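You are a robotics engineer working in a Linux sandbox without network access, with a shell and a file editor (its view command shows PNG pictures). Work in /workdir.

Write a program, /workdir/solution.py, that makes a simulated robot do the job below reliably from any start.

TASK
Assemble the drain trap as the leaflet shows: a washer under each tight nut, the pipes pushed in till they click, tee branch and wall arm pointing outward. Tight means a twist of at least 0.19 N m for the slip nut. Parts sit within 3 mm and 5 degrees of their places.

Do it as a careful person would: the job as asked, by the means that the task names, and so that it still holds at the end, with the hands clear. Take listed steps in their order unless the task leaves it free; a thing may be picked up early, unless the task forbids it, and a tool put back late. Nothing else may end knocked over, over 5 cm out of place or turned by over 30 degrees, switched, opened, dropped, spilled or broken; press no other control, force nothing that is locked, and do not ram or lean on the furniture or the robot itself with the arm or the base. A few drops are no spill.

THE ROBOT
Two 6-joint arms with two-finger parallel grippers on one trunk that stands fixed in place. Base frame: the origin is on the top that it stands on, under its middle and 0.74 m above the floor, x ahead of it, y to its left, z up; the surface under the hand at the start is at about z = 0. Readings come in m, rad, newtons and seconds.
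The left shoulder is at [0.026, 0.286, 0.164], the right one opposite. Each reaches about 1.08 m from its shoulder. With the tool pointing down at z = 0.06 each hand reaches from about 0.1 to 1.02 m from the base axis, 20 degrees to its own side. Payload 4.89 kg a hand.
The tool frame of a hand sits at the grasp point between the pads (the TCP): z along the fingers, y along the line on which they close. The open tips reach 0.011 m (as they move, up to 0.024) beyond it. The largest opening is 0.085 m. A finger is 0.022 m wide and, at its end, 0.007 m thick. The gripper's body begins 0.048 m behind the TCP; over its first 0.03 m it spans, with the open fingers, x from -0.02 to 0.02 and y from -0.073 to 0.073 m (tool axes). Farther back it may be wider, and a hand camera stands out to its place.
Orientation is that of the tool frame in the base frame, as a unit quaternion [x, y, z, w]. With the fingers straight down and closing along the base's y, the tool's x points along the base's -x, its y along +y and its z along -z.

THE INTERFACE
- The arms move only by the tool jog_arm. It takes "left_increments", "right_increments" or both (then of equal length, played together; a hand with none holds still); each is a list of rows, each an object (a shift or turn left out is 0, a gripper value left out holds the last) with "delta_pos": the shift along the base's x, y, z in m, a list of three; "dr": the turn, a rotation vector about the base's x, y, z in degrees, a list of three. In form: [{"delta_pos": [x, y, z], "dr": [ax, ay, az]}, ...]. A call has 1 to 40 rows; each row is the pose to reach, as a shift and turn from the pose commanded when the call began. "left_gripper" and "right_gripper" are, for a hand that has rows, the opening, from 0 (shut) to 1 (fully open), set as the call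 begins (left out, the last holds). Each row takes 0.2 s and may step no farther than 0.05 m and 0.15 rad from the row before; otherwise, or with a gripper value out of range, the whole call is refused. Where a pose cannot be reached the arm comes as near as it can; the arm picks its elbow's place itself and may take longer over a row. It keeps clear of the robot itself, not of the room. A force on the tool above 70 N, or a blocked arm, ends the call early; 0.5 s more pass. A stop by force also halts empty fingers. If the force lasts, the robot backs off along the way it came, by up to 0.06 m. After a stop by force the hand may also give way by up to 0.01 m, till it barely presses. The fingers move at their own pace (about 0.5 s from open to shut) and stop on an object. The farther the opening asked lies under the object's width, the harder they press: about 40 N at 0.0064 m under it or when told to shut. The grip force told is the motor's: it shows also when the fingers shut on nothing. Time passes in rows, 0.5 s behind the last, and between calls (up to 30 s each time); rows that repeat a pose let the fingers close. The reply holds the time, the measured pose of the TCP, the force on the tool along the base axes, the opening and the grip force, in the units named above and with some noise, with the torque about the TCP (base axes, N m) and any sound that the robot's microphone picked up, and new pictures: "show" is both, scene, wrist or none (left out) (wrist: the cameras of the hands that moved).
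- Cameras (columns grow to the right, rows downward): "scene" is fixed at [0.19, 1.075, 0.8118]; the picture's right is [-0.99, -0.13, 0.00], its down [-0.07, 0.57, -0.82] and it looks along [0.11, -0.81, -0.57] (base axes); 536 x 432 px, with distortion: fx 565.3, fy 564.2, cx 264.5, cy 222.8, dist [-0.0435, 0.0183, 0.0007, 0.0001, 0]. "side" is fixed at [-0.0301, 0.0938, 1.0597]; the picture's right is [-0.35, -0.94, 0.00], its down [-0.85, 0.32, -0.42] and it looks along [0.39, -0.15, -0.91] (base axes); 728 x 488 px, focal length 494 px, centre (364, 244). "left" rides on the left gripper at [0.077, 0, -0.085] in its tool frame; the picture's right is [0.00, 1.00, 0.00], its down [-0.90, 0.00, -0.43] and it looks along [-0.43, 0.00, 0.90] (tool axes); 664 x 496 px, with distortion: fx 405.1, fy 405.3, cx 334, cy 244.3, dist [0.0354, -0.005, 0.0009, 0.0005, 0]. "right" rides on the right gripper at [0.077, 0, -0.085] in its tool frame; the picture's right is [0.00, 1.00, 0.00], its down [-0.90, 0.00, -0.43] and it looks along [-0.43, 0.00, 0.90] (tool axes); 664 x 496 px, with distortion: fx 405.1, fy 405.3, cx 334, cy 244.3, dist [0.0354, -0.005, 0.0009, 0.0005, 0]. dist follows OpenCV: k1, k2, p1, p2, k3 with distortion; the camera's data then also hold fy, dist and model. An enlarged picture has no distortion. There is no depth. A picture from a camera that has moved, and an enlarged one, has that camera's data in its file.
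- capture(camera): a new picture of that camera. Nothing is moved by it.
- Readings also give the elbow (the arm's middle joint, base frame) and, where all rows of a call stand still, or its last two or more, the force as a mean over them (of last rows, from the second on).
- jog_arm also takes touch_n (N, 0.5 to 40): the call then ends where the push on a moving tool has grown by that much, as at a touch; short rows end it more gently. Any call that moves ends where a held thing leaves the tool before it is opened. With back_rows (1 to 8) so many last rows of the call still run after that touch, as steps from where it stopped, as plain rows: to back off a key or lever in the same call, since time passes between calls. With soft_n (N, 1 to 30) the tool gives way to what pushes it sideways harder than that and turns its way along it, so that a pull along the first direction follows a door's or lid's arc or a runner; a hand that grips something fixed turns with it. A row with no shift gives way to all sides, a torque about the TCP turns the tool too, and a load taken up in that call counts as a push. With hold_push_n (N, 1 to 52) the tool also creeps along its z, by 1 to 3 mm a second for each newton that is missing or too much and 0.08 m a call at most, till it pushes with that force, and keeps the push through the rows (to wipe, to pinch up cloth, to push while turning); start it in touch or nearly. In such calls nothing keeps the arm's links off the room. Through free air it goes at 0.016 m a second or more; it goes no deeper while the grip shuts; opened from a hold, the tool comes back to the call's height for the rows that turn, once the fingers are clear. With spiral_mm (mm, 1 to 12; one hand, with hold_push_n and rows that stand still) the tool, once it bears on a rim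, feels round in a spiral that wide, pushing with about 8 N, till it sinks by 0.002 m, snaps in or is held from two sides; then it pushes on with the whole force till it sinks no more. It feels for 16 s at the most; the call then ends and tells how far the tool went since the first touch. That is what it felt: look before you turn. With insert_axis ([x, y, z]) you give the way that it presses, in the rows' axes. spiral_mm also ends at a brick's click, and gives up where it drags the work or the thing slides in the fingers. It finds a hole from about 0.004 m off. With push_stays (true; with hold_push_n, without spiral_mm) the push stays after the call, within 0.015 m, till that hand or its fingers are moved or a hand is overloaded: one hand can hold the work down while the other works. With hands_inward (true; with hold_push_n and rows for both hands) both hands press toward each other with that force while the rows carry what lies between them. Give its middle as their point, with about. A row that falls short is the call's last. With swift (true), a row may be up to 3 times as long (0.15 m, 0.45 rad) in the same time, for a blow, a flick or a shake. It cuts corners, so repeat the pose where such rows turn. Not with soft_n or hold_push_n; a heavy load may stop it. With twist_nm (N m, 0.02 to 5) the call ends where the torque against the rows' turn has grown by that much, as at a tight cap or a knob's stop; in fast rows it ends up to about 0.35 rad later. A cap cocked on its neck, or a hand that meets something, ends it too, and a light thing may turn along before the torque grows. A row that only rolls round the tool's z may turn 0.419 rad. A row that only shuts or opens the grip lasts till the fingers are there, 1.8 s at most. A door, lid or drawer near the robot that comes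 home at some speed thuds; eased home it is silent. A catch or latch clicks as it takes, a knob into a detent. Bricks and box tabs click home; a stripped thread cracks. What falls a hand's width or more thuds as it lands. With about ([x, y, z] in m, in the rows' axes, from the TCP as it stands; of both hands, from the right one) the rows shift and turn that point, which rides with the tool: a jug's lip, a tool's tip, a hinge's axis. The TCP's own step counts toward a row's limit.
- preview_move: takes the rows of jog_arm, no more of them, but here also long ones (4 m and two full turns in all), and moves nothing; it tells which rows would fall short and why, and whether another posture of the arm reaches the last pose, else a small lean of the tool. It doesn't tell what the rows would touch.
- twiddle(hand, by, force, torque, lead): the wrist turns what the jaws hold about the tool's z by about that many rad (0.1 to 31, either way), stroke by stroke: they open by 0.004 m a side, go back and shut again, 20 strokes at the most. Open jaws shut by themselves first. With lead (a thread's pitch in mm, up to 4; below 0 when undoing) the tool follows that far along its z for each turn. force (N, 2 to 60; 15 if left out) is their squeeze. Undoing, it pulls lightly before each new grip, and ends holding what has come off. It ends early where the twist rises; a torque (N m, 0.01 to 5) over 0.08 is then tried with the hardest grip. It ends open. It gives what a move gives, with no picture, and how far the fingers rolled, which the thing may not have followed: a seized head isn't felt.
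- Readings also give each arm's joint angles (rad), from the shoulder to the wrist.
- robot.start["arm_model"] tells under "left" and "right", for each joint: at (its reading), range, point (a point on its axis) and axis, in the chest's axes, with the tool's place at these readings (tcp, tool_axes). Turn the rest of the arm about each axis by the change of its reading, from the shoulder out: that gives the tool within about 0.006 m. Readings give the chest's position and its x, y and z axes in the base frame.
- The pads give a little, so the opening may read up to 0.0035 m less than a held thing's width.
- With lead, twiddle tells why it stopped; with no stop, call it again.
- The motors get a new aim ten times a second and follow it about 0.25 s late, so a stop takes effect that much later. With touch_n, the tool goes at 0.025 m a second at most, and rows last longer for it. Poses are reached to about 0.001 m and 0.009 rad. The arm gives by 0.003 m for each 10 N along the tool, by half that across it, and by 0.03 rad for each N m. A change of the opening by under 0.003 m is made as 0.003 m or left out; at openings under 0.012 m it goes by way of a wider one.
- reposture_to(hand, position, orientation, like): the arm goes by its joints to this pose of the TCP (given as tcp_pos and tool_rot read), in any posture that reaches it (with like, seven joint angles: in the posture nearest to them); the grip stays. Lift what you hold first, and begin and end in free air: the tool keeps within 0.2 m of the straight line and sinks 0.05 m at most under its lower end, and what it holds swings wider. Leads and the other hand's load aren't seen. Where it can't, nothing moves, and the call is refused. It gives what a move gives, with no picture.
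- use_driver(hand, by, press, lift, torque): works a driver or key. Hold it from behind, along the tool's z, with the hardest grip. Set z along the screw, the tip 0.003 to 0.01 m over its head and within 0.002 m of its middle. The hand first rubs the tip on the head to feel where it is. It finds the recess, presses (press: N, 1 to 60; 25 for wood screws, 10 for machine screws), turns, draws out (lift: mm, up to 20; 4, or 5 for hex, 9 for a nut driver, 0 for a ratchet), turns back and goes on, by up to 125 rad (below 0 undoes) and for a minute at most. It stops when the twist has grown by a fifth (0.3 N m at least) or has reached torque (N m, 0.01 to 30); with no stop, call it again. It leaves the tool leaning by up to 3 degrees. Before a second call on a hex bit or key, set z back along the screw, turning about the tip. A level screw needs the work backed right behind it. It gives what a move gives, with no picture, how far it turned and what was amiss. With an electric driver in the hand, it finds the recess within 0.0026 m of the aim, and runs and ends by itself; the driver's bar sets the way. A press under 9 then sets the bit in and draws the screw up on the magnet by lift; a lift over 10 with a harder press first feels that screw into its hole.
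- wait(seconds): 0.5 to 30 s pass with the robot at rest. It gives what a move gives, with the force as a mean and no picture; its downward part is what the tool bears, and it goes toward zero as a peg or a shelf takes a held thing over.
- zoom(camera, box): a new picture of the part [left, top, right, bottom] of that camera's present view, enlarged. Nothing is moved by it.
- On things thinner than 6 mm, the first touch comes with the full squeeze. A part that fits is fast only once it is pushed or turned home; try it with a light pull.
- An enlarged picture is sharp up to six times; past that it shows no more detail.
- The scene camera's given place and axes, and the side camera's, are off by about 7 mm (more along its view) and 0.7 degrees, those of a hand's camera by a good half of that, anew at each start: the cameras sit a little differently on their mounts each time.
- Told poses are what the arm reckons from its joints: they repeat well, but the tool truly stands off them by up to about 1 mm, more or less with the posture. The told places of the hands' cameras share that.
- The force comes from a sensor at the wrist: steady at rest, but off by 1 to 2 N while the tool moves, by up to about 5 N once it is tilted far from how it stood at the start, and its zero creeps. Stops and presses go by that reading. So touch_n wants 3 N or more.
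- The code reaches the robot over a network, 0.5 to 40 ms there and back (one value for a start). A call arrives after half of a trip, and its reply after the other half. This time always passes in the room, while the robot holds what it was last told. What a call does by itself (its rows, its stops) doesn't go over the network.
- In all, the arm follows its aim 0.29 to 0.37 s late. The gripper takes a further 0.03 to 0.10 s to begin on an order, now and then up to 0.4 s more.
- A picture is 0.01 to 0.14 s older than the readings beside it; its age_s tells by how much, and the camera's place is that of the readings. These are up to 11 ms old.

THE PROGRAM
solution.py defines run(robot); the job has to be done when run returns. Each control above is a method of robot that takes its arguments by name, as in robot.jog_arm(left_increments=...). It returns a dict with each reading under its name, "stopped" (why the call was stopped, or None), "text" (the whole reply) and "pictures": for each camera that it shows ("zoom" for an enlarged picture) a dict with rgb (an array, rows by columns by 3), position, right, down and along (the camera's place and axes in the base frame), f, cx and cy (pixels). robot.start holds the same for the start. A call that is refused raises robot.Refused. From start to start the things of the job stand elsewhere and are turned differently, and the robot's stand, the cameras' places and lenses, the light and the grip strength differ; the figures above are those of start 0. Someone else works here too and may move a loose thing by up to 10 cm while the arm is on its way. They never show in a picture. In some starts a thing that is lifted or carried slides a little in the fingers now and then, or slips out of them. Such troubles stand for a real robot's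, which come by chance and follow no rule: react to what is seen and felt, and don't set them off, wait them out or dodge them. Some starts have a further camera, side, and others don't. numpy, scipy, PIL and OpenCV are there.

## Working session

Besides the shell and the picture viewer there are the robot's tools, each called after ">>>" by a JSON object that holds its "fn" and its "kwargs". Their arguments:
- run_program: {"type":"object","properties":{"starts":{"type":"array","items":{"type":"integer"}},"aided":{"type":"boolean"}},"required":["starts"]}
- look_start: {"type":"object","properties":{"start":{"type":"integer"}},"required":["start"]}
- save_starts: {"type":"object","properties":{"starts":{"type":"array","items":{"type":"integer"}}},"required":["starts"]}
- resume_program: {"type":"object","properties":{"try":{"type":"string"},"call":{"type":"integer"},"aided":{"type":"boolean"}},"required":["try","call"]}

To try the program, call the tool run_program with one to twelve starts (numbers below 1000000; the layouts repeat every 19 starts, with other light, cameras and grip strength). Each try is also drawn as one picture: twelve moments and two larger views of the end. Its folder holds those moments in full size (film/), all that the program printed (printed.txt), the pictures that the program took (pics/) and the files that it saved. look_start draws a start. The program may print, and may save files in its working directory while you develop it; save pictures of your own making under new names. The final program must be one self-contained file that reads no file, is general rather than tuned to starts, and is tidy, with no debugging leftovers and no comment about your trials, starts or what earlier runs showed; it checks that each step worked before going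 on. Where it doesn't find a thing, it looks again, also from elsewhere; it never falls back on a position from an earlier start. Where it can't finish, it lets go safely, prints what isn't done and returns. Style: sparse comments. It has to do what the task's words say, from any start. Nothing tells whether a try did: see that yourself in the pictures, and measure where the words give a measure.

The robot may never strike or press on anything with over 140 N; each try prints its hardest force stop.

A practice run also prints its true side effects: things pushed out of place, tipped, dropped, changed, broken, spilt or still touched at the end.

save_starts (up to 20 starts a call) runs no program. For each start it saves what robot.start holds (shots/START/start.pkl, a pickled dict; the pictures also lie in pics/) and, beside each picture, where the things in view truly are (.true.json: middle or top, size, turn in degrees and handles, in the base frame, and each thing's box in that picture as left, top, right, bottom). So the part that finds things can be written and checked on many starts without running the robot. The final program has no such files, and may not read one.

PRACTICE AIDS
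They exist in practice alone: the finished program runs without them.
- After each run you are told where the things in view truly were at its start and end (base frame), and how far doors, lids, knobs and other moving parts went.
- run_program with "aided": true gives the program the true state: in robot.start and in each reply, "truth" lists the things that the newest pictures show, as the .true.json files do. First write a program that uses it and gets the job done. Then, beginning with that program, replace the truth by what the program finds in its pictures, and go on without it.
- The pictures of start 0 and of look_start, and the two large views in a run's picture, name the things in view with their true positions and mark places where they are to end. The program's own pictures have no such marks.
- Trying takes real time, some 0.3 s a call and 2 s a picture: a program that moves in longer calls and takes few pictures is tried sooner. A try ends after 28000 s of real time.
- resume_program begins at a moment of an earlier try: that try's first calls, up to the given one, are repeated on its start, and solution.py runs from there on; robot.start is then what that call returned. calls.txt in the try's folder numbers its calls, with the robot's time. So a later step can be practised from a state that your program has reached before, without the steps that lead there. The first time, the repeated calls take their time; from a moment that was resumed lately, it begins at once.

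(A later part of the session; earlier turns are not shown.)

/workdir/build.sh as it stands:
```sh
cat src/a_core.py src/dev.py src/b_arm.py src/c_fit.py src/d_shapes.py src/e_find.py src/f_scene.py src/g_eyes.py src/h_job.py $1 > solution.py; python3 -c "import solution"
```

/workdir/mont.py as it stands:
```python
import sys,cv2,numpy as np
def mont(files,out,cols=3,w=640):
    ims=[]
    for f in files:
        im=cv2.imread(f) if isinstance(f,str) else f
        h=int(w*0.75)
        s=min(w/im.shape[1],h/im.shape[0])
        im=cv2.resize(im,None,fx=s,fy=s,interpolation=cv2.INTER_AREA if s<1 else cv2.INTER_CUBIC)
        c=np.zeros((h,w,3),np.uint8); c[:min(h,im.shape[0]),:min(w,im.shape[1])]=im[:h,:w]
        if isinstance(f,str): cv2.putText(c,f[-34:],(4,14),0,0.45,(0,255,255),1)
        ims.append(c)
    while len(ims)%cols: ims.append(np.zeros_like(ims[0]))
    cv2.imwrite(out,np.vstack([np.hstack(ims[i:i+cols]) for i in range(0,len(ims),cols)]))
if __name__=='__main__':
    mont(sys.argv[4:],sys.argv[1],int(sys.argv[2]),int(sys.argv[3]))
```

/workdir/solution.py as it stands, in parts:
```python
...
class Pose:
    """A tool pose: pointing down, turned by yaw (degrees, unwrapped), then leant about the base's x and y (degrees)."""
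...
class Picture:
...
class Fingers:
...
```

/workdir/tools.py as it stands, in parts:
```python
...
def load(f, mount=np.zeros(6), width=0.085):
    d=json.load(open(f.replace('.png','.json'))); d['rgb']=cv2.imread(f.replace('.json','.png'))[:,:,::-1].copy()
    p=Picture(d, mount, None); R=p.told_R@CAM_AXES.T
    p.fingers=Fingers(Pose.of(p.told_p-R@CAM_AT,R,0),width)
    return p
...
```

```bash
cd /workdir && cat src/f_scene.py src/g_eyes.py
```

```text
def hand_balls(opening):
    """The hand as balls (x, y, z, radius) in the tool frame."""
    tip, y = tip_reach(opening) / MM, opening / 2 / MM
    balls = [(0, 0, -90, 40), (0, 0, -125, 42), (0, 0, -160, 45), (0, 0, -200, 45), (0, 0, -242, 55),
             (77, 0, -97, 28), (50, 0, -118, 25)]
    for s in (1, -1):
        balls += [(x, s * (y + 4), tip - z, 4.5) for x in (-7, 0, 7) for z in (4.5, 13)]
        balls += [(0, s * (y + 11), tip - 29, 12), (0, s * (y + 15), tip - 55, 16), (0, s * (46 + 0.24 * y), -66, 19)]
    return np.array(balls) * MM


def base_gap(pose):
    """How much room the hand has to spare beside the other arm's base."""
    balls = np.array([(0, 0, -20, 149), (0, 0, -100, 142), (0, 0, -180, 145), (0, 0, -242, 118),
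                      (77, 0, -111, 101), (0, 70, -50, 120), (0, -70, -50, 120)]) * MM
    d = pose.world(balls[:, :3]) - OTHER_BASE
    return np.min(np.hypot(np.hypot(d[:, 0], d[:, 1]), np.maximum(d[:, 2], 0)) - balls[:, 3])


def clutter_height(x):
    """Beyond the work, the bench holds other people's things."""
    return np.clip((x - 0.37) * 1.6, 0, 0.28)


class Scene:
    """What stands on the bench and what the hand holds, and the ways that keep the hand clear of it."""

    def __init__(self, arm):
        self.arm = arm
        self.trap = None
        self.loose, self.fitted = [], []
        self.held = None
        self.balked = []

    def assembly(self):
        return [part.on(self.trap) for part in self.fitted]

    def part_at(self, seat, kind):
        return next((part for part in self.fitted if part.kind is kind and np.linalg.norm(part.p - seat.p - kind.rest * UP) < 0.02), None)

    def floor(self, p):
        x, y, _ = np.abs(self.trap.local(p))
        return BOARD_TOP if x < 0.095 and y < 0.075 else TRAY_FLOOR

    def columns(self, but=None):
        """Everything in the way as upright columns (x, y, radius, top), except for what stands at one place."""
        columns = [(0.0, 0.0, 0.0, 0.0)]
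        if self.trap:
            columns += [(*self.trap.world([x, 0, 0])[:2], 0.026, TRAP_TOP) for x in (-0.046, 0.046)]
            columns += [(*self.trap.world([x, 0, 0])[:2], 0.036, 0.085) for x in (-0.035, 0, 0.035)]
            columns += [(*self.trap.world([x, y, 0])[:2], 0.03, BOARD_TOP) for x in np.linspace(-0.07, 0.07, 5) for y in (-0.05, 0, 0.05)]
            for part in self.loose + self.assembly():
                if but is None or flat(part.p - but) > 0.012:
                    columns += [(*part.world([x, 0, 0])[:2], r, part.p[2] + top) for x, r, top in part.kind.columns]
        return np.array([c for c in columns if but is None or c[3] < 0.1 or flat(np.subtract(c[:2], but[:2])) > 0.012])

    def bodies(self, pose, opening):
        """The hand and its load as rounded discs: middles, radii of the discs, roundings."""
        balls = hand_balls(opening)
        rows = np.column_stack([pose.world(balls[:, :3]), np.zeros(len(balls)), balls[:, 3]])
        if self.held:
            part = self.held.on(pose)
            lows = [(*part.world([x, 0, top - 2 * r if x else -part.kind.length]), r, 0) for x, r, top in part.kind.columns]
            rows = np.vstack([rows, lows])
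        return rows[:, :3], rows[:, 3], rows[:, 4]

    def cost(self, pose, opening, but=None, room=12 * MM):
        """How awkward a pose is; infinite where it is out of reach or touches something."""
        wrist, end, elbow, roll, stretch = self.arm.links(pose)
        if abs(roll) > MAX_ROLL or not 0.15 < stretch < 0.805:
            return np.inf
        p, disc, round_ = self.bodies(pose, opening)
        forearm = np.vstack([np.linspace(end, elbow, 8), (end + wrist) / 2])
        p, disc, round_ = np.vstack([p, forearm]), np.append(disc, np.zeros(9)), np.append(round_, np.full(9, 0.06))
        columns = np.vstack([self.columns(but), MAST])
        beside = np.linalg.norm(p[:, None, :2] - columns[:, :2], axis=2) - columns[:, 2] - disc[:, None]
        above = p[:, 2:] - columns[:, 3]
        gap = (np.hypot(np.maximum(beside, 0), np.maximum(above, 0)) - round_[:, None]).min()
        if gap < 1.5 * MM:
            return np.inf
        clutter = np.max(clutter_height(p[:, 0] + disc + 0.7 * round_) - (p[:, 2] - round_))
        shelf = max(min(joint[0] + 0.06 - SHELF_X, joint[2] + 0.06 - SHELF_Z) for joint in (wrist, end, elbow))
        excess = np.array([(room - gap) / (0.4 * room), clutter / 0.015, shelf / 0.01, (0.005 - base_gap(pose)) / 0.003,
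                           (abs(roll) - 130) / 30, (0.18 - stretch) / 0.02, (stretch - 0.76) / 0.02])
        return np.sum(np.maximum(excess, 0) ** 2) + sum(8 * np.exp(-np.sum((wrist - w) ** 2) / 0.02 ** 2) for w in self.balked)

    def safe_height(self, pose, opening, margin=0.022):
        p, disc, round_ = self.bodies(pose, opening)
        columns = self.columns()
        near = np.linalg.norm(p[:, None, :2] - columns[:, :2], axis=2) < columns[:, 2] + (disc + round_ + margin)[:, None]
        floor = np.maximum(np.max(near * columns[:, 3], 1), TRAP_TOP) + margin
        floor = np.maximum(floor, clutter_height(p[:, 0] + disc + round_))
        return pose.p[2] + np.max(floor - (p[:, 2] - round_))

    def lifted(self, pose):
        return pose.at(max(pose.p[2], self.safe_height(pose, self.arm.width)))

    def routes(self, goal):
        """Ways up, across and down to the goal."""
        start = self.arm.aim
        ts = np.linspace(0, 1, int(np.clip(max(flat(goal.p - start.p) / 0.03, start.turn_to(goal) / 0.25) + 2, 2, 24)))
        for bow in (0.0, 0.07):
            way = [start.toward(goal, t).moved(vec(bow * np.sin(np.pi * t), 0, 0)) for t in ts]
            z = np.array([self.lifted(pose).p[2] for pose in way])
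            z = np.maximum.reduce([z, np.append(z[1:], 0), np.append(0, z[:-1])])
            z = np.minimum(np.maximum.accumulate(z), np.maximum.accumulate(z[::-1])[::-1])
            yield [pose.at(height) for pose, height in zip(way, z)] + [goal]

    def reach(self, options, opening=None):
        """Takes (cost, poses) options, goes to the first pose of the best one whose poses can all be reached, and returns it."""
        options = [option for option in options if option[0] < np.inf]
        costs = np.array([option[0] for option in options])
        wrists = np.array([self.arm.links(option[1][-1])[0] for option in options])
        for _ in range(min(len(options), 30)):
            i = int(costs.argmin())
            poses = options[i][1]
            for way in self.routes(poses[0]):
                if self.arm.can(*way, *poses[1:]):
                    self.arm.go(*way, opening=opening)
                    return options[i]
            note('  no', show(poses[-1]), 'cost %.1f' % costs[i], self.arm.why[:150].replace('\n', ' '))  #DEV
            costs += 2 * np.exp(-np.sum((wrists - wrists[i]) ** 2, 1) / 0.03 ** 2)
            costs[i] = np.inf
        raise Trouble('the place is out of reach')

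    def look(self, target, distance, pitch=25, yaws=None, spread=0.3):
        """Brings the hand's camera to bear on the target, from the first of the yaws if it can."""
        arm, options = self.arm, []
        yaws = arm.aim.yaw + np.array([0, -30, 30, -60, 60, -100, 100, -140, 140, -180, 180]) if yaws is None else yaws
        for i, yaw in enumerate(yaws):
            for change in (0, -10, 10, -25):
                poses = [looking_at(target, yaw, distance + more, pitch + change) for more in np.arange(0, 0.25, 0.02)]
                for pose in [pose for pose in poses if self.safe_height(pose, arm.width) <= pose.p[2]][:1]:
                    farther = np.linalg.norm(pose.p - poses[0].p)
                    options.append((spread * i + abs(change) / 10 + farther / 0.06 + self.cost(pose, arm.width), [pose]))
        self.reach(options)


class Eyes:
    """Finds the trap and the parts with the working hand's camera."""

    def __init__(self, scene):
        self.scene, self.arm = scene, scene.arm

    def survey(self, turned, places=(0.25, 0.0, -0.27)):
        """Pictures of the bench, one after the other."""
        for y in places:
            try:
                self.scene.look(vec(0.24 if turned else 0.29, y, 0), 0.4, 15, np.array([0, -20, 20, 45]) - 170 * turned, 1.0)
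            except Trouble:
                continue
            yield self.arm.picture()

    def find_board(self):
        for turned in (False, True):
            for pic in self.survey(turned, (-0.03, 0.2, -0.25)):
                for board in guess_board(pic):
                    board = locate([pic], board, self.scene.assembly(), span=(8, 8, 0), turn=(0, 0, 4))
                    note(' board found', show(board))  #DEV
                    if board.share > 0.3:
                        return board
        raise Trouble('the trap is not to be seen')

    def calibrate(self):
        """Works out how the camera sits on the hand, and where the trap is, from views of its sockets."""
        trap, seen = self.scene.trap, []
        for yaw, distance, pitch in ((0, 0.22, 25), (90, 0.19, 0), (-30, 0.3, 20), (-90, 0.19, 5), (-130, 0.26, -10), (-190, 0.2, 15)):
            try:
                self.scene.look(trap.p, distance, pitch, yaw + np.array([0, -20, 20, -40]))
            except Trouble:
                continue
            pic = self.arm.zoom(trap.p, 0.085)
            found = locate([pic], Thing(BARE_TRAP, trap.p, trap.R), span=(18, 18, 6), turn=(0, 0, 3))
            note(' cal', show(self.arm.pose), show(found))  #DEV
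            if found.share > 0.45:
                seen.append((pic, (found.p - pic.p) @ pic.R, wrap(found.yaw - trap.yaw)))
        if len(seen) < 4:
            raise Trouble('the sockets are not to be seen')
        spread = np.array([0.004, 0.004, 0.005, 0.007, 0.007, 0.007, 0.02, 0.02, 0.001, 3.0])

        def model(x):
            x = x * spread
            for pic, _, _ in seen:
                pic.correct(x[:6])
            return [(pic, Thing(BARE_TRAP, trap.p + x[6:9], rz(trap.yaw + x[9])), ()) for pic, _, _ in seen]

        def misses(x):
            return np.concatenate([x] + [np.append(((thing.p - pic.p) @ pic.R - at) / vec(0.4, 0.4, 1.5) / MM, x[9] * spread[9] - turn)
                                         for (pic, thing, _), (_, at, turn) in zip(model(x), seen)])

        fit = Fit(model, 10, x=least_squares(misses, np.zeros(10), loss='soft_l1').x)
        note('calibrated', fit.x[:3] * spread[:3] * 1e3, np.degrees(fit.x[3:6] * spread[3:6]).round(2).tolist(), show(model(fit.x)[0][1]), 'share %.2f' % fit.share)  #DEV
        if fit.share < 0.45:
            raise Trouble('the views of the sockets do not agree')
        self.arm.mount[:] = fit.x[:6] * spread[:6]
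        self.scene.trap = model(fit.x)[0][1]

    def label_on(self, side, turn):
        """Whether a grey label covers the middle of this long side of the wooden board; None if the view does not tell."""
        trap, arm = self.scene.trap, self.arm
        face = trap.world([0, side * 0.075, -0.109])
        try:
            self.scene.look(face, 0.28, -8, wrap(trap.yaw - side * 90 + 55) - 55 + turn + np.array([0, -20, 20, -40, 40]))
        except Trouble:
            return None
        pic, warmth = arm.zoom(face, 0.09), []
        xs, zs = np.arange(-92, 93, 2.0), np.arange(-113, -104, 2.0)
        for grid in ((xs, [60 * side, 68 * side], [-100]), (xs[abs(xs) > 79], [75 * side], zs), (xs[abs(xs) < 68], [75 * side], zs)):
            points = trap.world(np.stack(np.meshgrid(*grid), -1).reshape(-1, 3) * MM)
            clear = pic.inside(pic.project(points)) & ~pic.fingers.hides(pic.p, points)
            if clear.sum() < 20:
                return None
            warmth.append(np.median(sample(channels(pic), pic.project(points[clear])) @ WARMER))
        top, ends, middle = warmth
        note(' label', side, show(arm.pose), np.array(warmth) * 100)  #DEV
        if abs(top - ends) < 0.1 and (ends - middle > 0.15 or abs(ends - middle) < 0.07):
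            return bool(ends - middle > 0.15)
        return None

    def orient_trap(self):
        """Seen from the board's label, socket A is the left one."""
        trap = self.scene.trap
        far = 1 if trap.R[0, 1] > 0 else -1
        for side, turn in ((far, 0), (-far, 0), (far, 30), (-far, -30)):
            labelled = self.label_on(side, turn)
            if labelled is not None:
                self.scene.trap = Thing(BARE_TRAP, trap.p, rz(trap.yaw + 180 * (labelled == (side > 0))))
                return
        raise Trouble('the label of the board is not to be seen')

    def list_parts(self, turned=False, rejected=()):
        """Looks the bench over for the parts that are not yet fitted."""
        scene, seen = self.scene, []
        wanted = {kind: kind.count - sum(part.kind is kind for part in scene.fitted) for kind in KINDS}
        fixed = [scene.trap.world([x, 0, z]) for x in (-0.046, 0.046) for z in (-0.03, 0)] + [part.p for part in scene.assembly()]
        for pic in self.survey(turned):
            rough = [part for kind in KINDS if wanted[kind] for part in rough_parts(pic, kind)]
            for part in sorted(rough, key=lambda part: -part.share):
                known = fixed + list(rejected) + [other.p for _, other in seen if other.share > (0.75 if other.kind is part.kind else 0.88)]
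                if not any(in_line(pic.p, p, part.p) for p in known):
                    seen.append((pic.p, self.measure(part, (3, 3, 3), (0, 0, 3 * part.kind.keyed))))
                    note('     ?', part.kind.name, show(part), show(seen[-1][1]))  #DEV
        scene.loose = []
        for eye, part in sorted(seen, key=lambda pair: -pair[1].share):
            if part.share > 0.45 and wanted[part.kind] and not any(in_line(eye, other.p, part.p) for other in scene.loose):
                scene.loose.append(part)
                wanted[part.kind] -= 1
        for part in scene.loose: note('  ', part.kind.name, show(part))  #DEV

    def recheck_trap(self):
        scene, arm = self.scene, self.arm
        scene.look(scene.trap.p - 0.1 * UP, 0.36, 20)
        in_the_way = scene.assembly() + ([scene.held.on(arm.pose)] if scene.held else [])
        board = locate([arm.picture()], Thing(BOARD, scene.trap.p, scene.trap.R), in_the_way, span=(8, 8, 0), turn=(0, 0, 4))
        note(' board', show(board))  #DEV
        if board.share < 0.4:
            board = self.find_board()
            note(' board anew', show(board))  #DEV
        yaw = scene.trap.yaw + wrap(2 * (board.yaw - scene.trap.yaw)) / 2
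        scene.trap = Thing(BARE_TRAP, vec(*board.p[:2], scene.trap.p[2]), rz(yaw))

    def measure(self, thing, span, turn=(0, 0, 0), axes=np.eye(3), others=()):
        ends = thing.world(thing.shape.points)
        centre = (ends.min(0) + ends.max(0)) / 2
        pic = self.arm.zoom(centre, np.linalg.norm(ends - centre, axis=1).max() + (max(span) + 3) * MM)
        return locate([pic], thing, others, span, turn, axes)

    def measure_held(self, slack):
        """Looks how the part sits between the fingers; slack (mm) is how far it may have slid."""
        scene, pose = self.scene, self.arm.pose
        part, y = scene.held.on(pose), pose.R[:, 1]
        axes = np.stack([unit(np.cross(y, UP)), y, unit(np.cross(np.cross(y, UP), y))], 1)
        part = self.measure(part, (slack, 1.5, slack), (0.7, slack, 3 * (len(part.kind.columns) > 1)), axes)
        note(' held', show(part), 'change', (part.within(pose).p - scene.held.p) * 1e3)  #DEV
        if part.share > 0.45:
            scene.held = part.within(pose)
        return part.share > 0.45
```

```bash
cd /workdir && cat src/h_job.py; cat tools.py sim.py x2.py last.sh; ls
```

```text
def grasp(part, yaw, pitch=0):
    """The pose that takes the part by its top; a pitched hand has it near the pads' lowest corner."""
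    pose, x = Pose(part.p, yaw, pitch * rz(yaw)[:2, 1]), -7 * MM * np.sign(pitch)
    bite = part.kind.bite - (11 * MM - abs(x)) * abs(np.sin(np.radians(pitch)))
    return pose.moved(-pose.R @ vec(x, 0, tip_reach(part.kind.width)) - bite * UP)


def turns(yaw):
    return [a for a in yaw + 360.0 * np.arange(-2, 3) if -290 < a < 200]


class Seat:
    """One of the three sockets, in the trap's frame, and the way that a branch in it is to point."""

    def __init__(self, x, z, outward):
        self.p, self.outward = vec(x, 0, z) * MM, outward


class Hand:
    """Takes, carries and sets down parts."""

    def __init__(self, eyes):
        self.eyes, self.scene, self.arm = eyes, eyes.scene, eyes.arm
        self.vacated = []

    def holding(self, p, yaw, near_yaw=None):
        """The tool pose at which the held part stands upright at p."""
        part = self.scene.held
        R = rz(yaw) @ part.R.T
        return Pose.of(p - R @ part.p, R, self.arm.aim.yaw if near_yaw is None else near_yaw)

    def grips(self, part, end=None, detour=20):
        """The ways to take a part. A grip with which the wrist cannot bring it to its end costs detour more."""
        scene, kind = self.scene, part.kind
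        for offset, extra in kind.grips:
            if end and kind.keyed:
                extra += min([scene.cost(grasp(end, yaw), kind.width, end.p) for yaw in turns(end.yaw + offset)] + [detour])
            for yaw in turns(part.yaw + offset):
                for pitch in kind.pitches:
                    pose = grasp(part, yaw, pitch)
                    cost = extra + abs(pitch) / (8 if pitch > 0 else 4) + abs(yaw + 60) / 200 + scene.cost(pose, kind.opening, part.p)
                    if cost < np.inf:
                        yield cost, [scene.lifted(pose), pose], part, yaw - part.yaw, pitch

    def close_on(self, grips, kind):
        """Closes the fingers on the part that is easiest to take; returns it as listed, and as it sits in the hand."""
        scene, arm = self.scene, self.arm
        _, _, listed, offset, pitch = scene.reach(grips, kind.opening)
        part = self.eyes.measure(listed, (8, 8, 3), (0, 0, 6 * kind.keyed))
        note('take', kind.name, show(arm.pose), 'part', show(part))  #DEV
        if part.share < 0.5:
            raise Missing(kind, listed.p)
        yaw = listed.yaw + wrap(part.yaw - listed.yaw) + offset
        arm.go(grasp(part, yaw, pitch).at(arm.aim.p[2]))
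        if not arm.move(grasp(part, yaw, pitch), step=0.005, touch_n=6):
            raise Missing(kind)
        if np.linalg.norm(arm.pose.p - arm.aim.p) > 2.5 * MM:
            scene.balked.append(arm.links(arm.aim)[0])
            raise Trouble(f'the {kind.name} is out of reach')
        part = self.eyes.measure(part, (4, 4, 1), (0, 0, 2 * kind.keyed))
        note(' at grasp', show(arm.pose), 'part', show(part))  #DEV
        if part.share < 0.42:
            raise Missing(kind)
        if flat(grasp(part, yaw, pitch).p - arm.pose.p) > 0.9 * MM:
            arm.move(grasp(part, yaw, pitch), step=0.001, touch_n=6)
        arm.grip(kind.width - 0.012)
        note(' closed', show(arm.pose), arm.width * 1e3, arm.force, arm.reply['left_gripper_force'])  #DEV
        if abs(arm.width - kind.width) > 4 * MM:
            arm.grip(kind.opening)
            raise Missing(kind)
        listed.p, listed.R = part.p, part.R
        held = Thing(kind.free_shape, part.p, part.R).within(arm.pose)
        held.p[1] = 0
        return listed, held

    def pick(self, kind, parts, end=None):
        if not parts:
            raise Missing(kind)
        part, self.scene.held = self.close_on([grip for part in parts for grip in self.grips(part, end)], kind)
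        self.scene.loose.remove(part)
        self.vacated.append(part)
        self.arm.go(self.arm.aim.moved(0.035 * UP), step=0.008)

    def has_part(self):
        return bool(self.scene.held) and self.arm.width > self.scene.held.kind.width - 9 * MM

    def bring(self, end, yaws, aside):
        """Brings the held part over its end, or that far aside of it, at the best of the (yaw, cost) pairs."""
        scene, arm, width, options = self.scene, self.arm, self.arm.width, []
        now = scene.held.on(arm.aim).yaw
        for yaw, extra in yaws or [(now + turn, 0) for turn in range(0, 360, 20)]:
            for near_yaw in turns(arm.aim.yaw + yaw - now):
                pose = self.holding(end, yaw, near_yaw)
                first = scene.lifted(pose.moved(aside * heading(pose.yaw)))
                cost = extra + scene.cost(pose, width, end) + scene.cost(first, width) + abs(pose.yaw + 60) / 100
                options.append((cost, [first, pose.at(max(first.p[2], scene.lifted(pose).p[2])), pose], yaw))
        return scene.reach(options)[2]

    def lower(self, end, yaw, travel, beyond):
        """Lowers the held part by travel to its end, feeling for the opening if it lands on a rim.
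        Returns how far above its end it has come to rest."""
        arm = self.arm

        def above(height):
            return self.holding(end + height * UP, yaw)

        def gap():
            if not self.has_part():
                raise Missing(self.scene.held.kind)
            note('  gap', (arm.pose.p - above(0).p) * 1e3, arm.force, bool(arm.stopped))  #DEV
            return arm.pose.p[2] - above(0).p[2]

        arm.go(above(0).at(max(arm.aim.p[2], above(travel + 0.01).p[2])), above(travel + 0.01))
        self.eyes.measure_held(3)
        arm.go(above(travel + 0.003))
        for touch in (3, 5):
            on_rim = not arm.move(above(travel - 0.006), step=0.001, touch_n=touch) and gap() > travel - min(0.004, travel / 2)
            if not on_rim:
                break
        if on_rim:
            arm.jog([arm.aim] * 3, hold_push_n=8, spiral_mm=3, insert_axis=[0, 0, -1])
            arm.move(above(0).moved(arm.pose.p - above(0).p), turn=0.02)
            note('  spiral', arm.reply['text'][-160:].replace('\n', ' | '))  #DEV
        elif not arm.stopped or gap() > 0.004:
            arm.move(above(-beyond), step=0.002, touch_n=5)
            if not arm.stopped and beyond > 0:
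                raise Shifted()
        return gap()

    def set_in(self, seat, yaws=None):
        """Sets the held part into its seat and keeps hold of it; returns where it is to end, and its yaw."""
        scene, kind = self.scene, self.scene.held.kind
        yaw = self.bring(scene.trap.world(seat.p + kind.rest * UP), yaws, 0.058)
        expected = Thing(kind.mouth, scene.trap.world(seat.p))
        mouth = self.eyes.measure(expected, (8, 8, 1), others=[scene.held.on(self.arm.pose)])
        note(' seat', show(self.arm.pose), show(mouth), 'change', (mouth.p - expected.p) * 1e3)  #DEV
        if mouth.share < 0.45:
            raise Shifted()
        if not self.eyes.measure_held(7):
            raise Trouble(f'the {kind.name} is askew in the fingers')
        end = mouth.p + kind.rest * UP
        gap = self.lower(end, yaw, kind.travel, -0.003 if kind.travel > 0.02 else 0.004)
        if gap > kind.travel - min(0.008, kind.travel / 2):
            raise Trouble(f'the {kind.name} does not go in')
        return end, yaw

    def let_go(self, kind):
        self.arm.resume()
        self.arm.grip(kind.opening)
        self.scene.held = None
        self.arm.go(self.arm.aim.moved((kind.bite + 0.02) * UP), step=0.01)

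    def put_down(self, place):
        scene, kind = self.scene, self.scene.held.kind
        end = vec(place[0], place[1], scene.floor(place) + kind.length)
        yaw = self.bring(end, [(self.vacated[-1].yaw, 0)] * kind.keyed, 0.0)
        self.eyes.measure_held(7)
        if self.lower(end, yaw, 0.027 if kind.travel > 0.02 else 0.002, 0.008) > 0.008:
            raise Trouble(f'the {kind.name} cannot be set down')
        self.let_go(kind)
        scene.loose.append(Thing(kind.shape, end, rz(yaw)))


class Job:
    def __init__(self, robot):
        self.arm, self.spare = Arm(robot, 'left'), Arm(robot, 'right')
        self.scene = Scene(self.arm)
        self.eyes = Eyes(self.scene)
        self.hand = Hand(self.eyes)
        self.rejected, self.searches = [], 0

    def make_room(self):
        """One hand does the work; the other waits high up, out of its way."""
        for arm in (self.arm, self.spare):
            arm.go(arm.aim.at(max(arm.aim.p[2], 0.315)), Pose([0.46, arm.side * 0.3, 0.32]))
        self.spare.go(Pose([0.46, -0.15, 0.32]), Pose([0.29, 0.02, 0.32]), Pose([0.25, -0.02, 0.55]), Pose([0.25, -0.05, 0.78], 0, (30, -30)))

    def look_round(self):
        self.scene.trap = self.eyes.find_board()
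        self.eyes.calibrate()
        self.eyes.orient_trap()
        note('trap', show(self.scene.trap))  #DEV
        self.eyes.list_parts()

    def end_of(self, kind, seat):
        trap = self.scene.trap
        return Thing(kind.shape, trap.world(seat.p + kind.rest * UP), rz(trap.yaw + seat.outward))

    def fetch(self, kind, seat):
        """Picks up a part of this kind, unless one is in the hand; one that lies on the trap goes first."""
        if not self.scene.held:
            parts = [part for part in self.scene.loose if part.kind is kind]
            on_trap = [part for part in parts if part.p[2] - kind.length > 0.06]
            self.hand.pick(kind, on_trap or parts, self.end_of(kind, seat))
            self.rejected, self.searches = [], 0

    def inspect(self, kind, end, yaw=0.0):
        part = self.eyes.measure(Thing(kind.seated_shape, end, rz(yaw)), (4, 4, 4), (3, 3, 3 * kind.keyed))
        note(' placed', show(part), 'off', (part.p - end) * 1e3)  #DEV
        if part.share < 0.4:
            raise Missing(kind)
        return part

    def put_on(self, kind, seat, slack):
        self.fetch(kind, seat)
        end, _ = self.hand.set_in(seat)
        self.hand.let_go(kind)
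        part = self.inspect(kind, end)
        if flat(part.p - end) > 2 * MM or part.p[2] - end[2] > slack or part.tilt > 3.5:
            self.scene.loose.append(Thing(kind.shape, part.p))
            raise Trouble(f'the {kind.name} does not sit right')
        self.scene.fitted.append(part.within(self.scene.trap))

    def fit_washer(self, seat):
        self.put_on(WASHER, seat, 1.7 * MM)

    def come_onto(self, part, pose_at, opening):
        """Goes over a fitted part and down to pose_at(part, yaw), or to the first touch."""
        scene, arm = self.scene, self.arm
        poses = [pose_at(part, yaw) for yaw in range(-130, 0, 20)]
        yaw = scene.reach([(abs(pose.yaw + 70) / 20 + scene.cost(pose, opening, part.p), [scene.lifted(pose), pose])
                           for pose in poses], opening)[1][1].yaw
        part = self.eyes.measure(part, (6, 6, 4), (0, 0, 3 * part.kind.keyed))
        note(' onto', show(arm.pose), show(part))  #DEV
        if part.share < 0.4:
            raise Shifted()
        arm.go(pose_at(part, yaw).at(arm.aim.p[2]))
        arm.move(pose_at(part, yaw), step=0.003, touch_n=5)
        return part

    def is_tight(self):
        """Tries the nut between the open fingers with a small turn in the hardest grip."""
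        arm = self.arm
        zero = arm.torque[2]
        arm.grip(NUT.width - 0.012)
        for _ in range(6):
            arm.jog([Pose(arm.aim.p, arm.aim.yaw - 1.5, arm.aim.lean)] * 3)
            note('  twist %.2f' % (arm.torque[2] - zero), arm.force, arm.width)  #DEV
            if arm.torque[2] - zero > 0.28:
                return True
        return False

    def fit_nut(self, seat):
        scene, arm = self.scene, self.arm
        if not scene.part_at(seat, NUT):
            self.put_on(NUT, seat, 2.5 * MM)
        listed = scene.part_at(seat, NUT)
        nut = self.come_onto(listed.on(scene.trap), grasp, NUT.opening)
        if arm.stopped:
            raise Shifted()
        tight = any(arm.twiddle(8.0, 3.0) and self.is_tight() for _ in range(4))
        self.hand.let_go(NUT)
        end = vec(*nut.p[:2], scene.trap.world(seat.p)[2] + NUT_TIGHT)
        nut = self.inspect(NUT, end)
        listed.p = scene.trap.local(nut.p)
        if tight and nut.p[2] - end[2] < 2.2 * MM:
            return
        if nut.p[2] - end[2] > 3.5 * MM:
            if tight:
                self.come_onto(nut, grasp, NUT.opening)
                arm.twiddle(-8.0, -3.0)
                self.hand.let_go(NUT)
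            scene.fitted.remove(listed)
            scene.loose.append(Thing(NUT.shape, nut.p))
        raise Trouble('the slip nut does not tighten')

    def push(self):
        """Pushes down, a little harder each time, until a click, or until the fingers slide."""
        arm = self.arm
        clicks, zero, loaded_at = arm.clicks, min(arm.force[2], 0), None
        for _ in range(30):
            arm.shift(-1.5 * MM * UP, step=0.001)
            note('  push', arm.pose.p * 1e3, arm.force)  #DEV
            if loaded_at is None and arm.force[2] - zero > 8:
                loaded_at = arm.pose.p[2]
            if arm.clicks > clicks or arm.force[2] - zero > 38 or (loaded_at or 0) - arm.pose.p[2] > 0.007:
                break
        arm.move(arm.pose, step=0.004)
        return arm.clicks > clicks

    def press(self, part):
        """Presses a pipe home with the fingertips on its top."""
        kind = part.kind
        opening, along, top = (0.0, 0.006, 0.014) if kind is WALL_ARM else (kind.width - 0.01, 0.0, 0.0)

        def pose_at(part, yaw):
            return Pose(part.world([along, 0, top]) + (tip_reach(opening) - 0.002) * UP, yaw)

        self.come_onto(part, pose_at, opening)
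        clicked = self.push()
        self.arm.go(self.arm.aim.moved(0.03 * UP), step=0.01)
        self.arm.grip(kind.opening)
        return clicked

    def fit_pipe(self, kind, seat):
        scene, hand, clicked = self.scene, self.hand, False
        if kind.keyed and not scene.held:
            self.eyes.recheck_trap()
        if not scene.part_at(seat, kind):
            self.fetch(kind, seat)
            outward = scene.trap.yaw + seat.outward
            end, yaw = hand.set_in(seat, [(outward + off, abs(off) * 2) for off in (0, 8, -8, 16, -16)] * kind.keyed)
            clicked = (not kind.keyed or yaw == outward) and self.push()
            hand.let_go(kind)
            scene.fitted.append(self.inspect(kind, end, yaw).within(scene.trap))
        listed, end = scene.part_at(seat, kind), self.end_of(kind, seat)
        part = listed.on(scene.trap)
        if not clicked and kind.keyed and abs(wrap(part.yaw - end.yaw)) > 2.5:
            part, scene.held = hand.close_on(list(hand.grips(part, end, np.inf)), kind)
            self.arm.move(hand.holding(part.p, end.yaw), turn=0.03)
            clicked = self.push()
            hand.let_go(kind)
            part = self.inspect(kind, part.p, end.yaw)
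        if not clicked:
            clicked = self.press(part)
            part = self.inspect(kind, part.p, part.yaw)
        listed.p, listed.R = scene.trap.local(part.p), scene.trap.R.T @ part.R
        if part.p[2] - end.p[2] > (2.5 if clicked else 0.8) * MM:
            raise Trouble(f'the {kind.name} does not click home')
        if kind.keyed and abs(wrap(part.yaw - end.yaw)) > 4.5:
            raise Trouble(f'the {kind.name} does not point outward')

    def clear_overhang(self, seat):
        """Moves any part that the wall arm would hide from the hand to a place that another part has left."""
        scene, hand = self.scene, self.hand

        def awkwardness(part):
            scene.fitted.append(self.end_of(WALL_ARM, seat).within(scene.trap))
            cost = min([grip[0] for grip in hand.grips(part)], default=np.inf)
            scene.fitted.pop()
            return cost

        if not scene.held:
            hidden = [part for part in scene.loose if part.kind is not WALL_ARM and awkwardness(part) > 7]
            note('hidden', [part.kind.name for part in hidden])  #DEV
            if not hidden:
                return
            hand.pick(hidden[0].kind, hidden[:1])
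        kind = scene.held.kind
        places = [vec(*left.p[:2], TRAY_FLOOR + kind.length) for left in hand.vacated
                  if left.kind is (TEE if kind is TAILPIECE else kind) and all(flat(left.p - part.p) > 0.06 for part in scene.loose)]
        held, scene.held = scene.held, None
        place = min(places or [hand.vacated[-1].p], key=lambda p: awkwardness(Thing(kind.shape, p)))
        scene.held = held
        hand.put_down(place)

    def recover(self, trouble):
        """Gets the hand clear and finds out how things stand now."""
        scene, arm = self.scene, self.arm
        arm.resume()
        if scene.held and not self.hand.has_part():
            trouble, scene.held = Missing(scene.held.kind), None
        arm.go(scene.lifted(arm.aim), step=0.01)
        if isinstance(trouble, Shifted):
            self.eyes.recheck_trap()
        if isinstance(trouble, Missing):
            arm.grip(FULL_OPEN)
            self.rejected += [trouble.place] * (trouble.place is not None)
            self.eyes.recheck_trap()
            self.eyes.list_parts(self.searches % 2 == 1, self.rejected)
            self.searches += 1
            if not any(part.kind is trouble.kind for part in scene.loose):
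                self.rejected = []

    def attempt(self, step, *arguments):
        last = None
        for _ in range(6):
            try:
                if last:
                    self.recover(last)
                return step(*arguments)
            except Trouble as trouble:
                note('TROUBLE t%.0f' % self.arm.reply['clock'], trouble)  #DEV
                last = trouble
        raise last

    def withdraw(self):
        """Sets down what is still in the hand, and lifts the hand clear."""
        scene, arm = self.scene, self.arm
        arm.resume()
        if self.hand.has_part():
            try:
                self.hand.put_down(self.hand.vacated[-1].p)
            except Trouble:
                arm.move(arm.aim.at(0.02), step=0.004, touch_n=4)
                arm.grip(FULL_OPEN)
        scene.held = None
        arm.go(scene.lifted(arm.aim), step=0.01)
        scene.reach([(abs(yaw - arm.aim.yaw), [Pose([0.3, 0.2, 0.31], yaw)]) for yaw in range(-180, 91, 30)])


def run(robot):
    job = Job(robot)
    a, b, top = Seat(-46, 0, 180), Seat(46, 0, 0), Seat(-46, 86, 0)
    steps = [('finding the trap', job.look_round),
             ('washer on A', job.fit_washer, a), ('nut on A', job.fit_nut, a),
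             ('washer on B', job.fit_washer, b), ('nut on B', job.fit_nut, b),
             ('tee', job.fit_pipe, TEE, a),
             ('room for the wall arm', job.clear_overhang, b), ('wall arm', job.fit_pipe, WALL_ARM, b),
             ('washer on the tee', job.fit_washer, top), ('nut on the tee', job.fit_nut, top),
             ('tailpiece', job.fit_pipe, TAILPIECE, top)]
    t0 = time.time()  #DEV
    try:
        job.make_room()
        while steps:
            note('== %s t%.0f real %.0f' % (steps[0][0], job.arm.reply['clock'], time.time() - t0))  #DEV
            job.attempt(*steps[0][1:])
            steps.pop(0)
    except Trouble as trouble:
        print(f'Stopped because {trouble}. Not done: ' + ', '.join(step[0] for step in steps) + '.')
    try:
        job.withdraw()
    except Trouble as trouble:
        print(f'The hand is not back at its resting place because {trouble}.')
    note('END', len(steps), '\n' + ' ' * 1500)  #DEV
import json,sys,glob,os,pickle
import numpy as np, cv2
exec(open('/workdir/src/a_core.py').read())
def load(f, mount=np.zeros(6), width=0.085):
    d=json.load(open(f.replace('.png','.json'))); d['rgb']=cv2.imread(f.replace('.json','.png'))[:,:,::-1].copy()
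    p=Picture(d, mount, None); R=p.told_R@CAM_AXES.T
    p.fingers=Fingers(Pose.of(p.told_p-R@CAM_AT,R,0),width)
    return p
def ray(p,uv):
    n=(np.array(uv,float)-p.c)/p.f
    if p.dist is not None:
        n=cv2.undistortPoints(np.array([[uv]],float),np.array([[p.f[0],0,p.c[0]],[0,p.f[1],p.c[1]],[0,0,1]]),p.dist)[0,0]
    return unit(p.R@np.array([*n,1]))
def tri(*obs):
    A=np.zeros((3,3));b=np.zeros(3)
    for p,uv in obs:
        d=ray(p,uv);M=np.eye(3)-np.outer(d,d);A+=M;b+=M@p.p
    return np.linalg.solve(A,b)
def onplane(p,uv,ax,val):
    d=ray(p,uv); return p.p+d*(val-p.p[ax])/d[ax]
for f in ('c_fit','d_shapes','e_find'): exec(open(f'/workdir/src/{f}.py').read())
def unwrap(pic,c,axis,r0,r1,h=0,n=720,res=0.05):
    F=frame_of(axis); a=np.linspace(0,2*np.pi,n,endpoint=False); r=np.arange(r0,r1,res*MM)
    out=np.cos(a)[:,None]*F[:,0]+np.sin(a)[:,None]*F[:,1]
    return sample(pic.rgb,pic.project(c+h*F[:,2]+r[:,None,None]*out[None]))
def truths(s):
    T={}
    for f in glob.glob(f'/workdir/shots/{s%19}/pics/*.true.json'):
        for t in json.load(open(f))['things']: T[(t['name'],tuple(t['centre']))]=t
    out={}
    for t in T.values(): out.setdefault(t['name'],[]).append(t)
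    return out
def draw(fit, k=None, zoom=1):
    out=[]; i=0
    for s in fit.sights:
        im=np.clip((s.pic.rgb/255.)**0.7*255,0,255).astype(np.uint8)[:,:,::-1].copy()
        g=fit.good[i:i+len(s.uv)]; i+=len(s.uv)
        prev=[o for o in out if o[0] is s.pic]
        if prev: im=prev[0][1]
        else: out.append((s.pic,im))
        for uv,ok in zip(s.uv,g): cv2.circle(im,tuple(int(v*16) for v in uv),22,(0,255,0) if ok else (255,0,255),-1,cv2.LINE_AA,4)
    return [o[1] for o in out]
def parts(fit):
    b=np.concatenate([s.thing.shape.block[s.use] for s in fit.sights])
    return ' '.join('%d:%d/%d'%(k,fit.good[b==k].sum(),(b==k).sum()) for k in np.unique(b))
from mont import mont
np.set_printoptions(suppress=True,linewidth=200,precision=2)
from tools import *
import solution as S
class R: pass
def job(s):
    r=R(); r.start=pickle.load(open(f'shots/{s}/start.pkl','rb')); j=S.Job(r); sc=j.scene; T=truths(s); t=T['clamped trap bend'][0]
    sc.trap=S.Thing(S.BARE_TRAP,[*t['centre'][:2],.118],rz(t['yaw']))
    for k,n in ((S.WASHER,'slip washer'),(S.NUT,'slip nut'),(S.TEE,'baffle tee'),(S.WALL_ARM,'wall arm'),(S.TAILPIECE,'tailpiece')):
        for t in T[n]:
            p=np.array(t['centre'])+{S.TEE:0.0135,S.WALL_ARM:-0.058}.get(k,0)*heading(t['yaw']); p[2]=.004+k.length
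            sc.loose.append(S.Thing(k.shape,p,rz(t['yaw']+180*(k is S.TEE))))
    return j


def run(robot):
    import pickle
    job = Job(robot)
    arm, scene, eyes, hand = job.arm, job.scene, job.eyes, job.hand
    rng = np.random.default_rng(int(robot.start['left_tcp_pos'][0] * 1e4) + int(robot.start['pictures']['left']['rgb'].sum()))
    job.make_room()
    scene.trap = eyes.find_board(); eyes.calibrate()
    eyes.list_parts(True)
    D = dict(mount=arm.mount.copy(), trap=(scene.trap.p, scene.trap.yaw), loose=[(p.kind.name, p.p, p.yaw) for p in scene.loose], close=[])
    def raw(pic): 
        d = dict(pic.__dict__); d['channels'] = None; f = d.pop('fingers'); d['hand'] = (f.pose.p, f.pose.yaw, f.pose.lean, f.width); return d
    D['before'] = [raw(p) for t in (True, False) for p in eyes.survey(t)]
    for kind in (WALL_ARM, TEE, TAILPIECE, NUT, NUT, NUT, WASHER, WASHER):
        try:
            hand.pick(kind, [p for p in scene.loose if p.kind is kind])
            p = arm.aim.p; t = rng.uniform(0.1, 1.0)
            goal = p + t * (scene.trap.p + 0.07 * heading(rng.uniform(0, 360)) - p)
            pose = scene.lifted(Pose(goal, arm.aim.yaw, arm.aim.lean).at(0.1))
            scene.reach([(0, [pose])])
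            arm.move(pose.moved(vec(0, -np.sign(p[1]) * 0.06, 0)), opening=FULL_OPEN)
        except Trouble as e:
            note('T', e)
        scene.held = None
        arm.resume(); arm.grip(FULL_OPEN); arm.go(arm.aim.at(0.28))
    D['after'] = []; T = {}
    for t in (True, False):
        for p in eyes.survey(t):
            D['after'].append(raw(p))
            for th in robot.capture(camera='left')['truth']: T[(th['name'], tuple(th['centre']))] = th
    D['truth'] = [t for t in T.values() if t['name'] in ('slip washer', 'slip nut', 'baffle tee', 'wall arm', 'tailpiece')]
    for th in D['truth']:
        note(th['name'], th['centre'], th['yaw'], th.get('tilt'), th['size'])
        pics = []
        for yaw in (-20, -140):
            try:
                scene.look(np.array(th['centre']), 0.26, 15, yaw + np.array([0, -30, 30, -60, 60]))
                pics.append(raw(arm.zoom(np.array(th['centre']), 0.02 + 0.6 * max(th['size']))))
            except Trouble as e: note('T', e)
        D['close'].append(pics)
    pickle.dump(D, open('drop.pkl', 'wb'))
    note('-' * 2000)
# last.sh cols width [from count]
P=${RUN:-$(ls -d runs/* | tail -1)}/pics;  F=($(ls $P/*.png | grep -v 000_)); python3 mont.py m1.png $1 $2 ${F[@]:${3:-0}:${4:-20}}; echo $P ${#F[@]}
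b_arm_old.py
base.py
build.sh
c_fit_old.py
cal0.npy
cal1.npy
cal12.npy
cal4.npy
cal9.npy
e1.py
e10.py
e11.py
e12.py
e13.py
e14.py
e15.py
e2.py
e3.py
e4.py
e5.py
e6.py
e7.py
e8.py
e9.py
jbase.py
kin.py
last.sh
lay.py
m1.png
m2.png
m3.png
mk.sh
mont.py
pics
runs
shots
sim.py
solution.py
src
src_v1
src_v2
start0
t1.py
t10.py
t11.py
t12.py
t2.py
t3.py
t4.py
t5.py
t6.py
t7.py
t8.py
t9.py
tools.py
x1.py
x2.py
```

```bash
cd /workdir && bash build.sh && cat > drop.py <<'EOF'
from tools import *
import solution as S
def P(d):
    p=S.Picture.__new__(S.Picture); p.__dict__.update(d); h=d['hand']; p.fingers=S.Fingers(S.Pose(h[0],h[1],h[2]),h[3]); p.channels=None; return p
def D(s):
    d=pickle.load(open(f'/workdir/runs/023_start{s}/drop.pkl','rb'))
    d['before']=[P(x) for x in d['before']]; d['after']=[P(x) for x in d['after']]; d['close']=[[P(x) for x in c] for c in d['close']]
    return d
def save(ims,name,cols,w):
    fs=[]
    for i,im in enumerate(ims):
        f=f'/tmp/_m{i}.png'; cv2.imwrite(f,im); fs.append(f)
    os.system(f'python3 /workdir/mont.py {name} {cols} {w} '+' '.join(fs))
def bgr(p): return np.clip((p.rgb/255.)**0.7*255,0,255).astype(np.uint8)[:,:,::-1].copy()
EOF
python3 -c "
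from drop import *
for s in (0,1,4,5,9,11):
    try: d=D(s)
    except Exception as e: print(s,e); continue
    print(s,len(d['before']),len(d['after']),d['trap'])
    for t,c in zip(d['truth'],d['close']): print('  ',t['name'],t['centre'],t['yaw'],t.get('tilt'),t['size'],len(c))
d=D(0); print(d['truth'][0])
save([bgr(p) for p in d['before'][:3]+d['after'][:3]+d['after'][3:]],'m1.png',3,620)
"
```

```text
0 6 6 (array([ 0.2, -0. ,  0.1]), 148.47127378719173)
   slip washer [0.251, 0.341, 0.009] -92.0 0 [0.044, 0.044, 0.009] 2
   slip washer [0.307, 0.159, 0.013] -103.0 169 [0.044, 0.044, 0.009] 2
   slip washer [0.243, 0.202, 0.009] -95.0 0 [0.044, 0.044, 0.009] 2
   slip nut [0.224, -0.288, 0.014] -48.0 0 [0.057, 0.057, 0.02] 2
   slip nut [0.246, -0.339, 0.014] -79.0 0 [0.057, 0.057, 0.02] 2
   baffle tee [0.345, 0.103, 0.023] -121.0 87 [0.077, 0.05, 0.11] 2
   wall arm [0.168, -0.261, 0.019] -72.0 90 [0.154, 0.038, 0.109] 2
   slip nut [0.259, -0.137, 0.021] 67.0 154 [0.057, 0.057, 0.02] 2
   tailpiece [0.25, 0.147, 0.03] -17.0 83 [0.045, 0.045, 0.085] 2
1 6 6 (array([ 0.3, -0. ,  0.1]), 83.87812971778955)
   slip washer [0.225, 0.329, 0.009] -92.0 0 [0.044, 0.044, 0.009] 2
   slip washer [0.261, 0.156, 0.009] -88.0 0 [0.044, 0.044, 0.009] 2
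   slip washer [0.316, 0.038, 0.123] -93.0 0 [0.044, 0.044, 0.009] 2
   slip nut [0.214, -0.226, 0.014] -77.0 0 [0.057, 0.057, 0.02] 2
   slip nut [0.231, -0.303, 0.014] -77.0 0 [0.057, 0.057, 0.02] 2
   baffle tee [0.384, 0.284, 0.029] -49.0 93 [0.077, 0.05, 0.11] 2
   wall arm [0.091, -0.206, 0.019] -80.0 90 [0.154, 0.038, 0.109] 2
   slip nut [0.247, -0.292, 0.028] -70.0 34 [0.057, 0.057, 0.02] 2
   tailpiece [0.313, 0.185, 0.047] -91.0 0 [0.045, 0.045, 0.085] 2
4 6 6 (array([ 0.2, -0.1,  0.1]), 1.7687525645897144)
   slip washer [0.197, 0.277, 0.009] -89.0 0 [0.044, 0.044, 0.009] 2
   slip washer [0.187, 0.116, 0.009] 147.0 180 [0.044, 0.044, 0.009] 2
   slip washer [0.214, 0.006, 0.014] 66.0 152 [0.044, 0.044, 0.009] 2
   slip nut [0.243, -0.185, 0.021] 130.0 154 [0.057, 0.057, 0.02] 2
   slip nut [0.166, -0.096, 0.128] -88.0 0 [0.057, 0.057, 0.02] 2
   baffle tee [0.281, 0.028, 0.022] -126.0 87 [0.077, 0.05, 0.11] 2
   wall arm [0.327, -0.276, 0.027] -136.0 87 [0.154, 0.038, 0.109] 2
   slip nut [0.122, -0.157, 0.03] -84.0 0 [0.057, 0.057, 0.02] 2
   tailpiece [0.22, 0.07, 0.028] -29.0 77 [0.045, 0.045, 0.085] 2
5 6 6 (array([ 0.3, -0. ,  0.1]), 89.68609349095532)
   slip washer [0.231, 0.331, 0.009] -94.0 0 [0.044, 0.044, 0.009] 2
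   slip washer [0.24, 0.141, 0.014] -90.0 16 [0.044, 0.044, 0.009] 2
   slip washer [0.244, 0.033, 0.025] -97.0 0 [0.044, 0.044, 0.009] 2
   slip nut [0.24, -0.03, 0.03] -99.0 0 [0.057, 0.057, 0.02] 2
   slip nut [0.32, -0.144, 0.01] -93.0 0 [0.057, 0.057, 0.02] 2
   baffle tee [0.405, 0.157, 0.031] -128.0 88 [0.077, 0.05, 0.11] 2
   wall arm [0.438, -0.073, 0.026] -89.0 101 [0.154, 0.038, 0.109] 2
   slip nut [0.238, -0.134, 0.01] 56.0 180 [0.057, 0.057, 0.02] 2
   tailpiece [0.314, 0.183, 0.047] -94.0 0 [0.045, 0.045, 0.085] 2
9 6 6 (array([0.3, 0. , 0.1]), 166.7238044916034)
   slip washer [0.228, 0.34, 0.009] -90.0 0 [0.044, 0.044, 0.009] 2
   slip washer [0.219, 0.131, 0.048] -92.0 23 [0.044, 0.044, 0.009] 2
   slip washer [0.274, 0.008, 0.069] -144.0 180 [0.044, 0.044, 0.009] 2
   slip nut [0.25, -0.22, 0.019] -75.0 10 [0.057, 0.057, 0.02] 2
   slip nut [0.312, -0.109, 0.01] -71.0 0 [0.057, 0.057, 0.02] 2
   baffle tee [0.266, 0.135, 0.029] -92.0 85 [0.077, 0.05, 0.11] 2
   wall arm [0.222, -0.098, 0.029] -16.0 107 [0.154, 0.038, 0.109] 2
   slip nut [0.177, -0.194, 0.016] 9.0 166 [0.057, 0.057, 0.02] 2
   tailpiece [0.362, 0.108, 0.026] -179.0 97 [0.045, 0.045, 0.085] 2
11 6 6 (array([ 0.2, -0. ,  0.1]), 69.21951862212399)
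   slip washer [0.252, 0.342, 0.009] -88.0 0 [0.044, 0.044, 0.009] 2
   slip washer [0.708, -0.076, 0.022] 144.0 90 [0.044, 0.044, 0.009] 1
   slip washer [0.123, 0.001, 0.025] -86.0 0 [0.044, 0.044, 0.009] 2
   slip nut [0.258, -0.233, 0.014] -97.0 0 [0.057, 0.057, 0.02] 2
   slip nut [0.235, -0.323, 0.014] -98.0 0 [0.057, 0.057, 0.02] 2
   baffle tee [0.194, 0.11, 0.028] -115.0 92 [0.077, 0.05, 0.11] 2
   wall arm [0.269, -0.216, 0.033] -35.0 74 [0.154, 0.038, 0.109] 2
   slip nut [0.237, -0.39, 0.014] -98.0 0 [0.057, 0.057, 0.02] 2
   tailpiece [0.35, 0.074, 0.02] -32.0 89 [0.045, 0.045, 0.085] 2
{'name': 'slip washer', 'centre': [0.251, 0.341, 0.009], 'size': [0.044, 0.044, 0.009], 'yaw': -92.0, 'tilt': 0, 'foot_top_z': [0.004, 0.013]}
```

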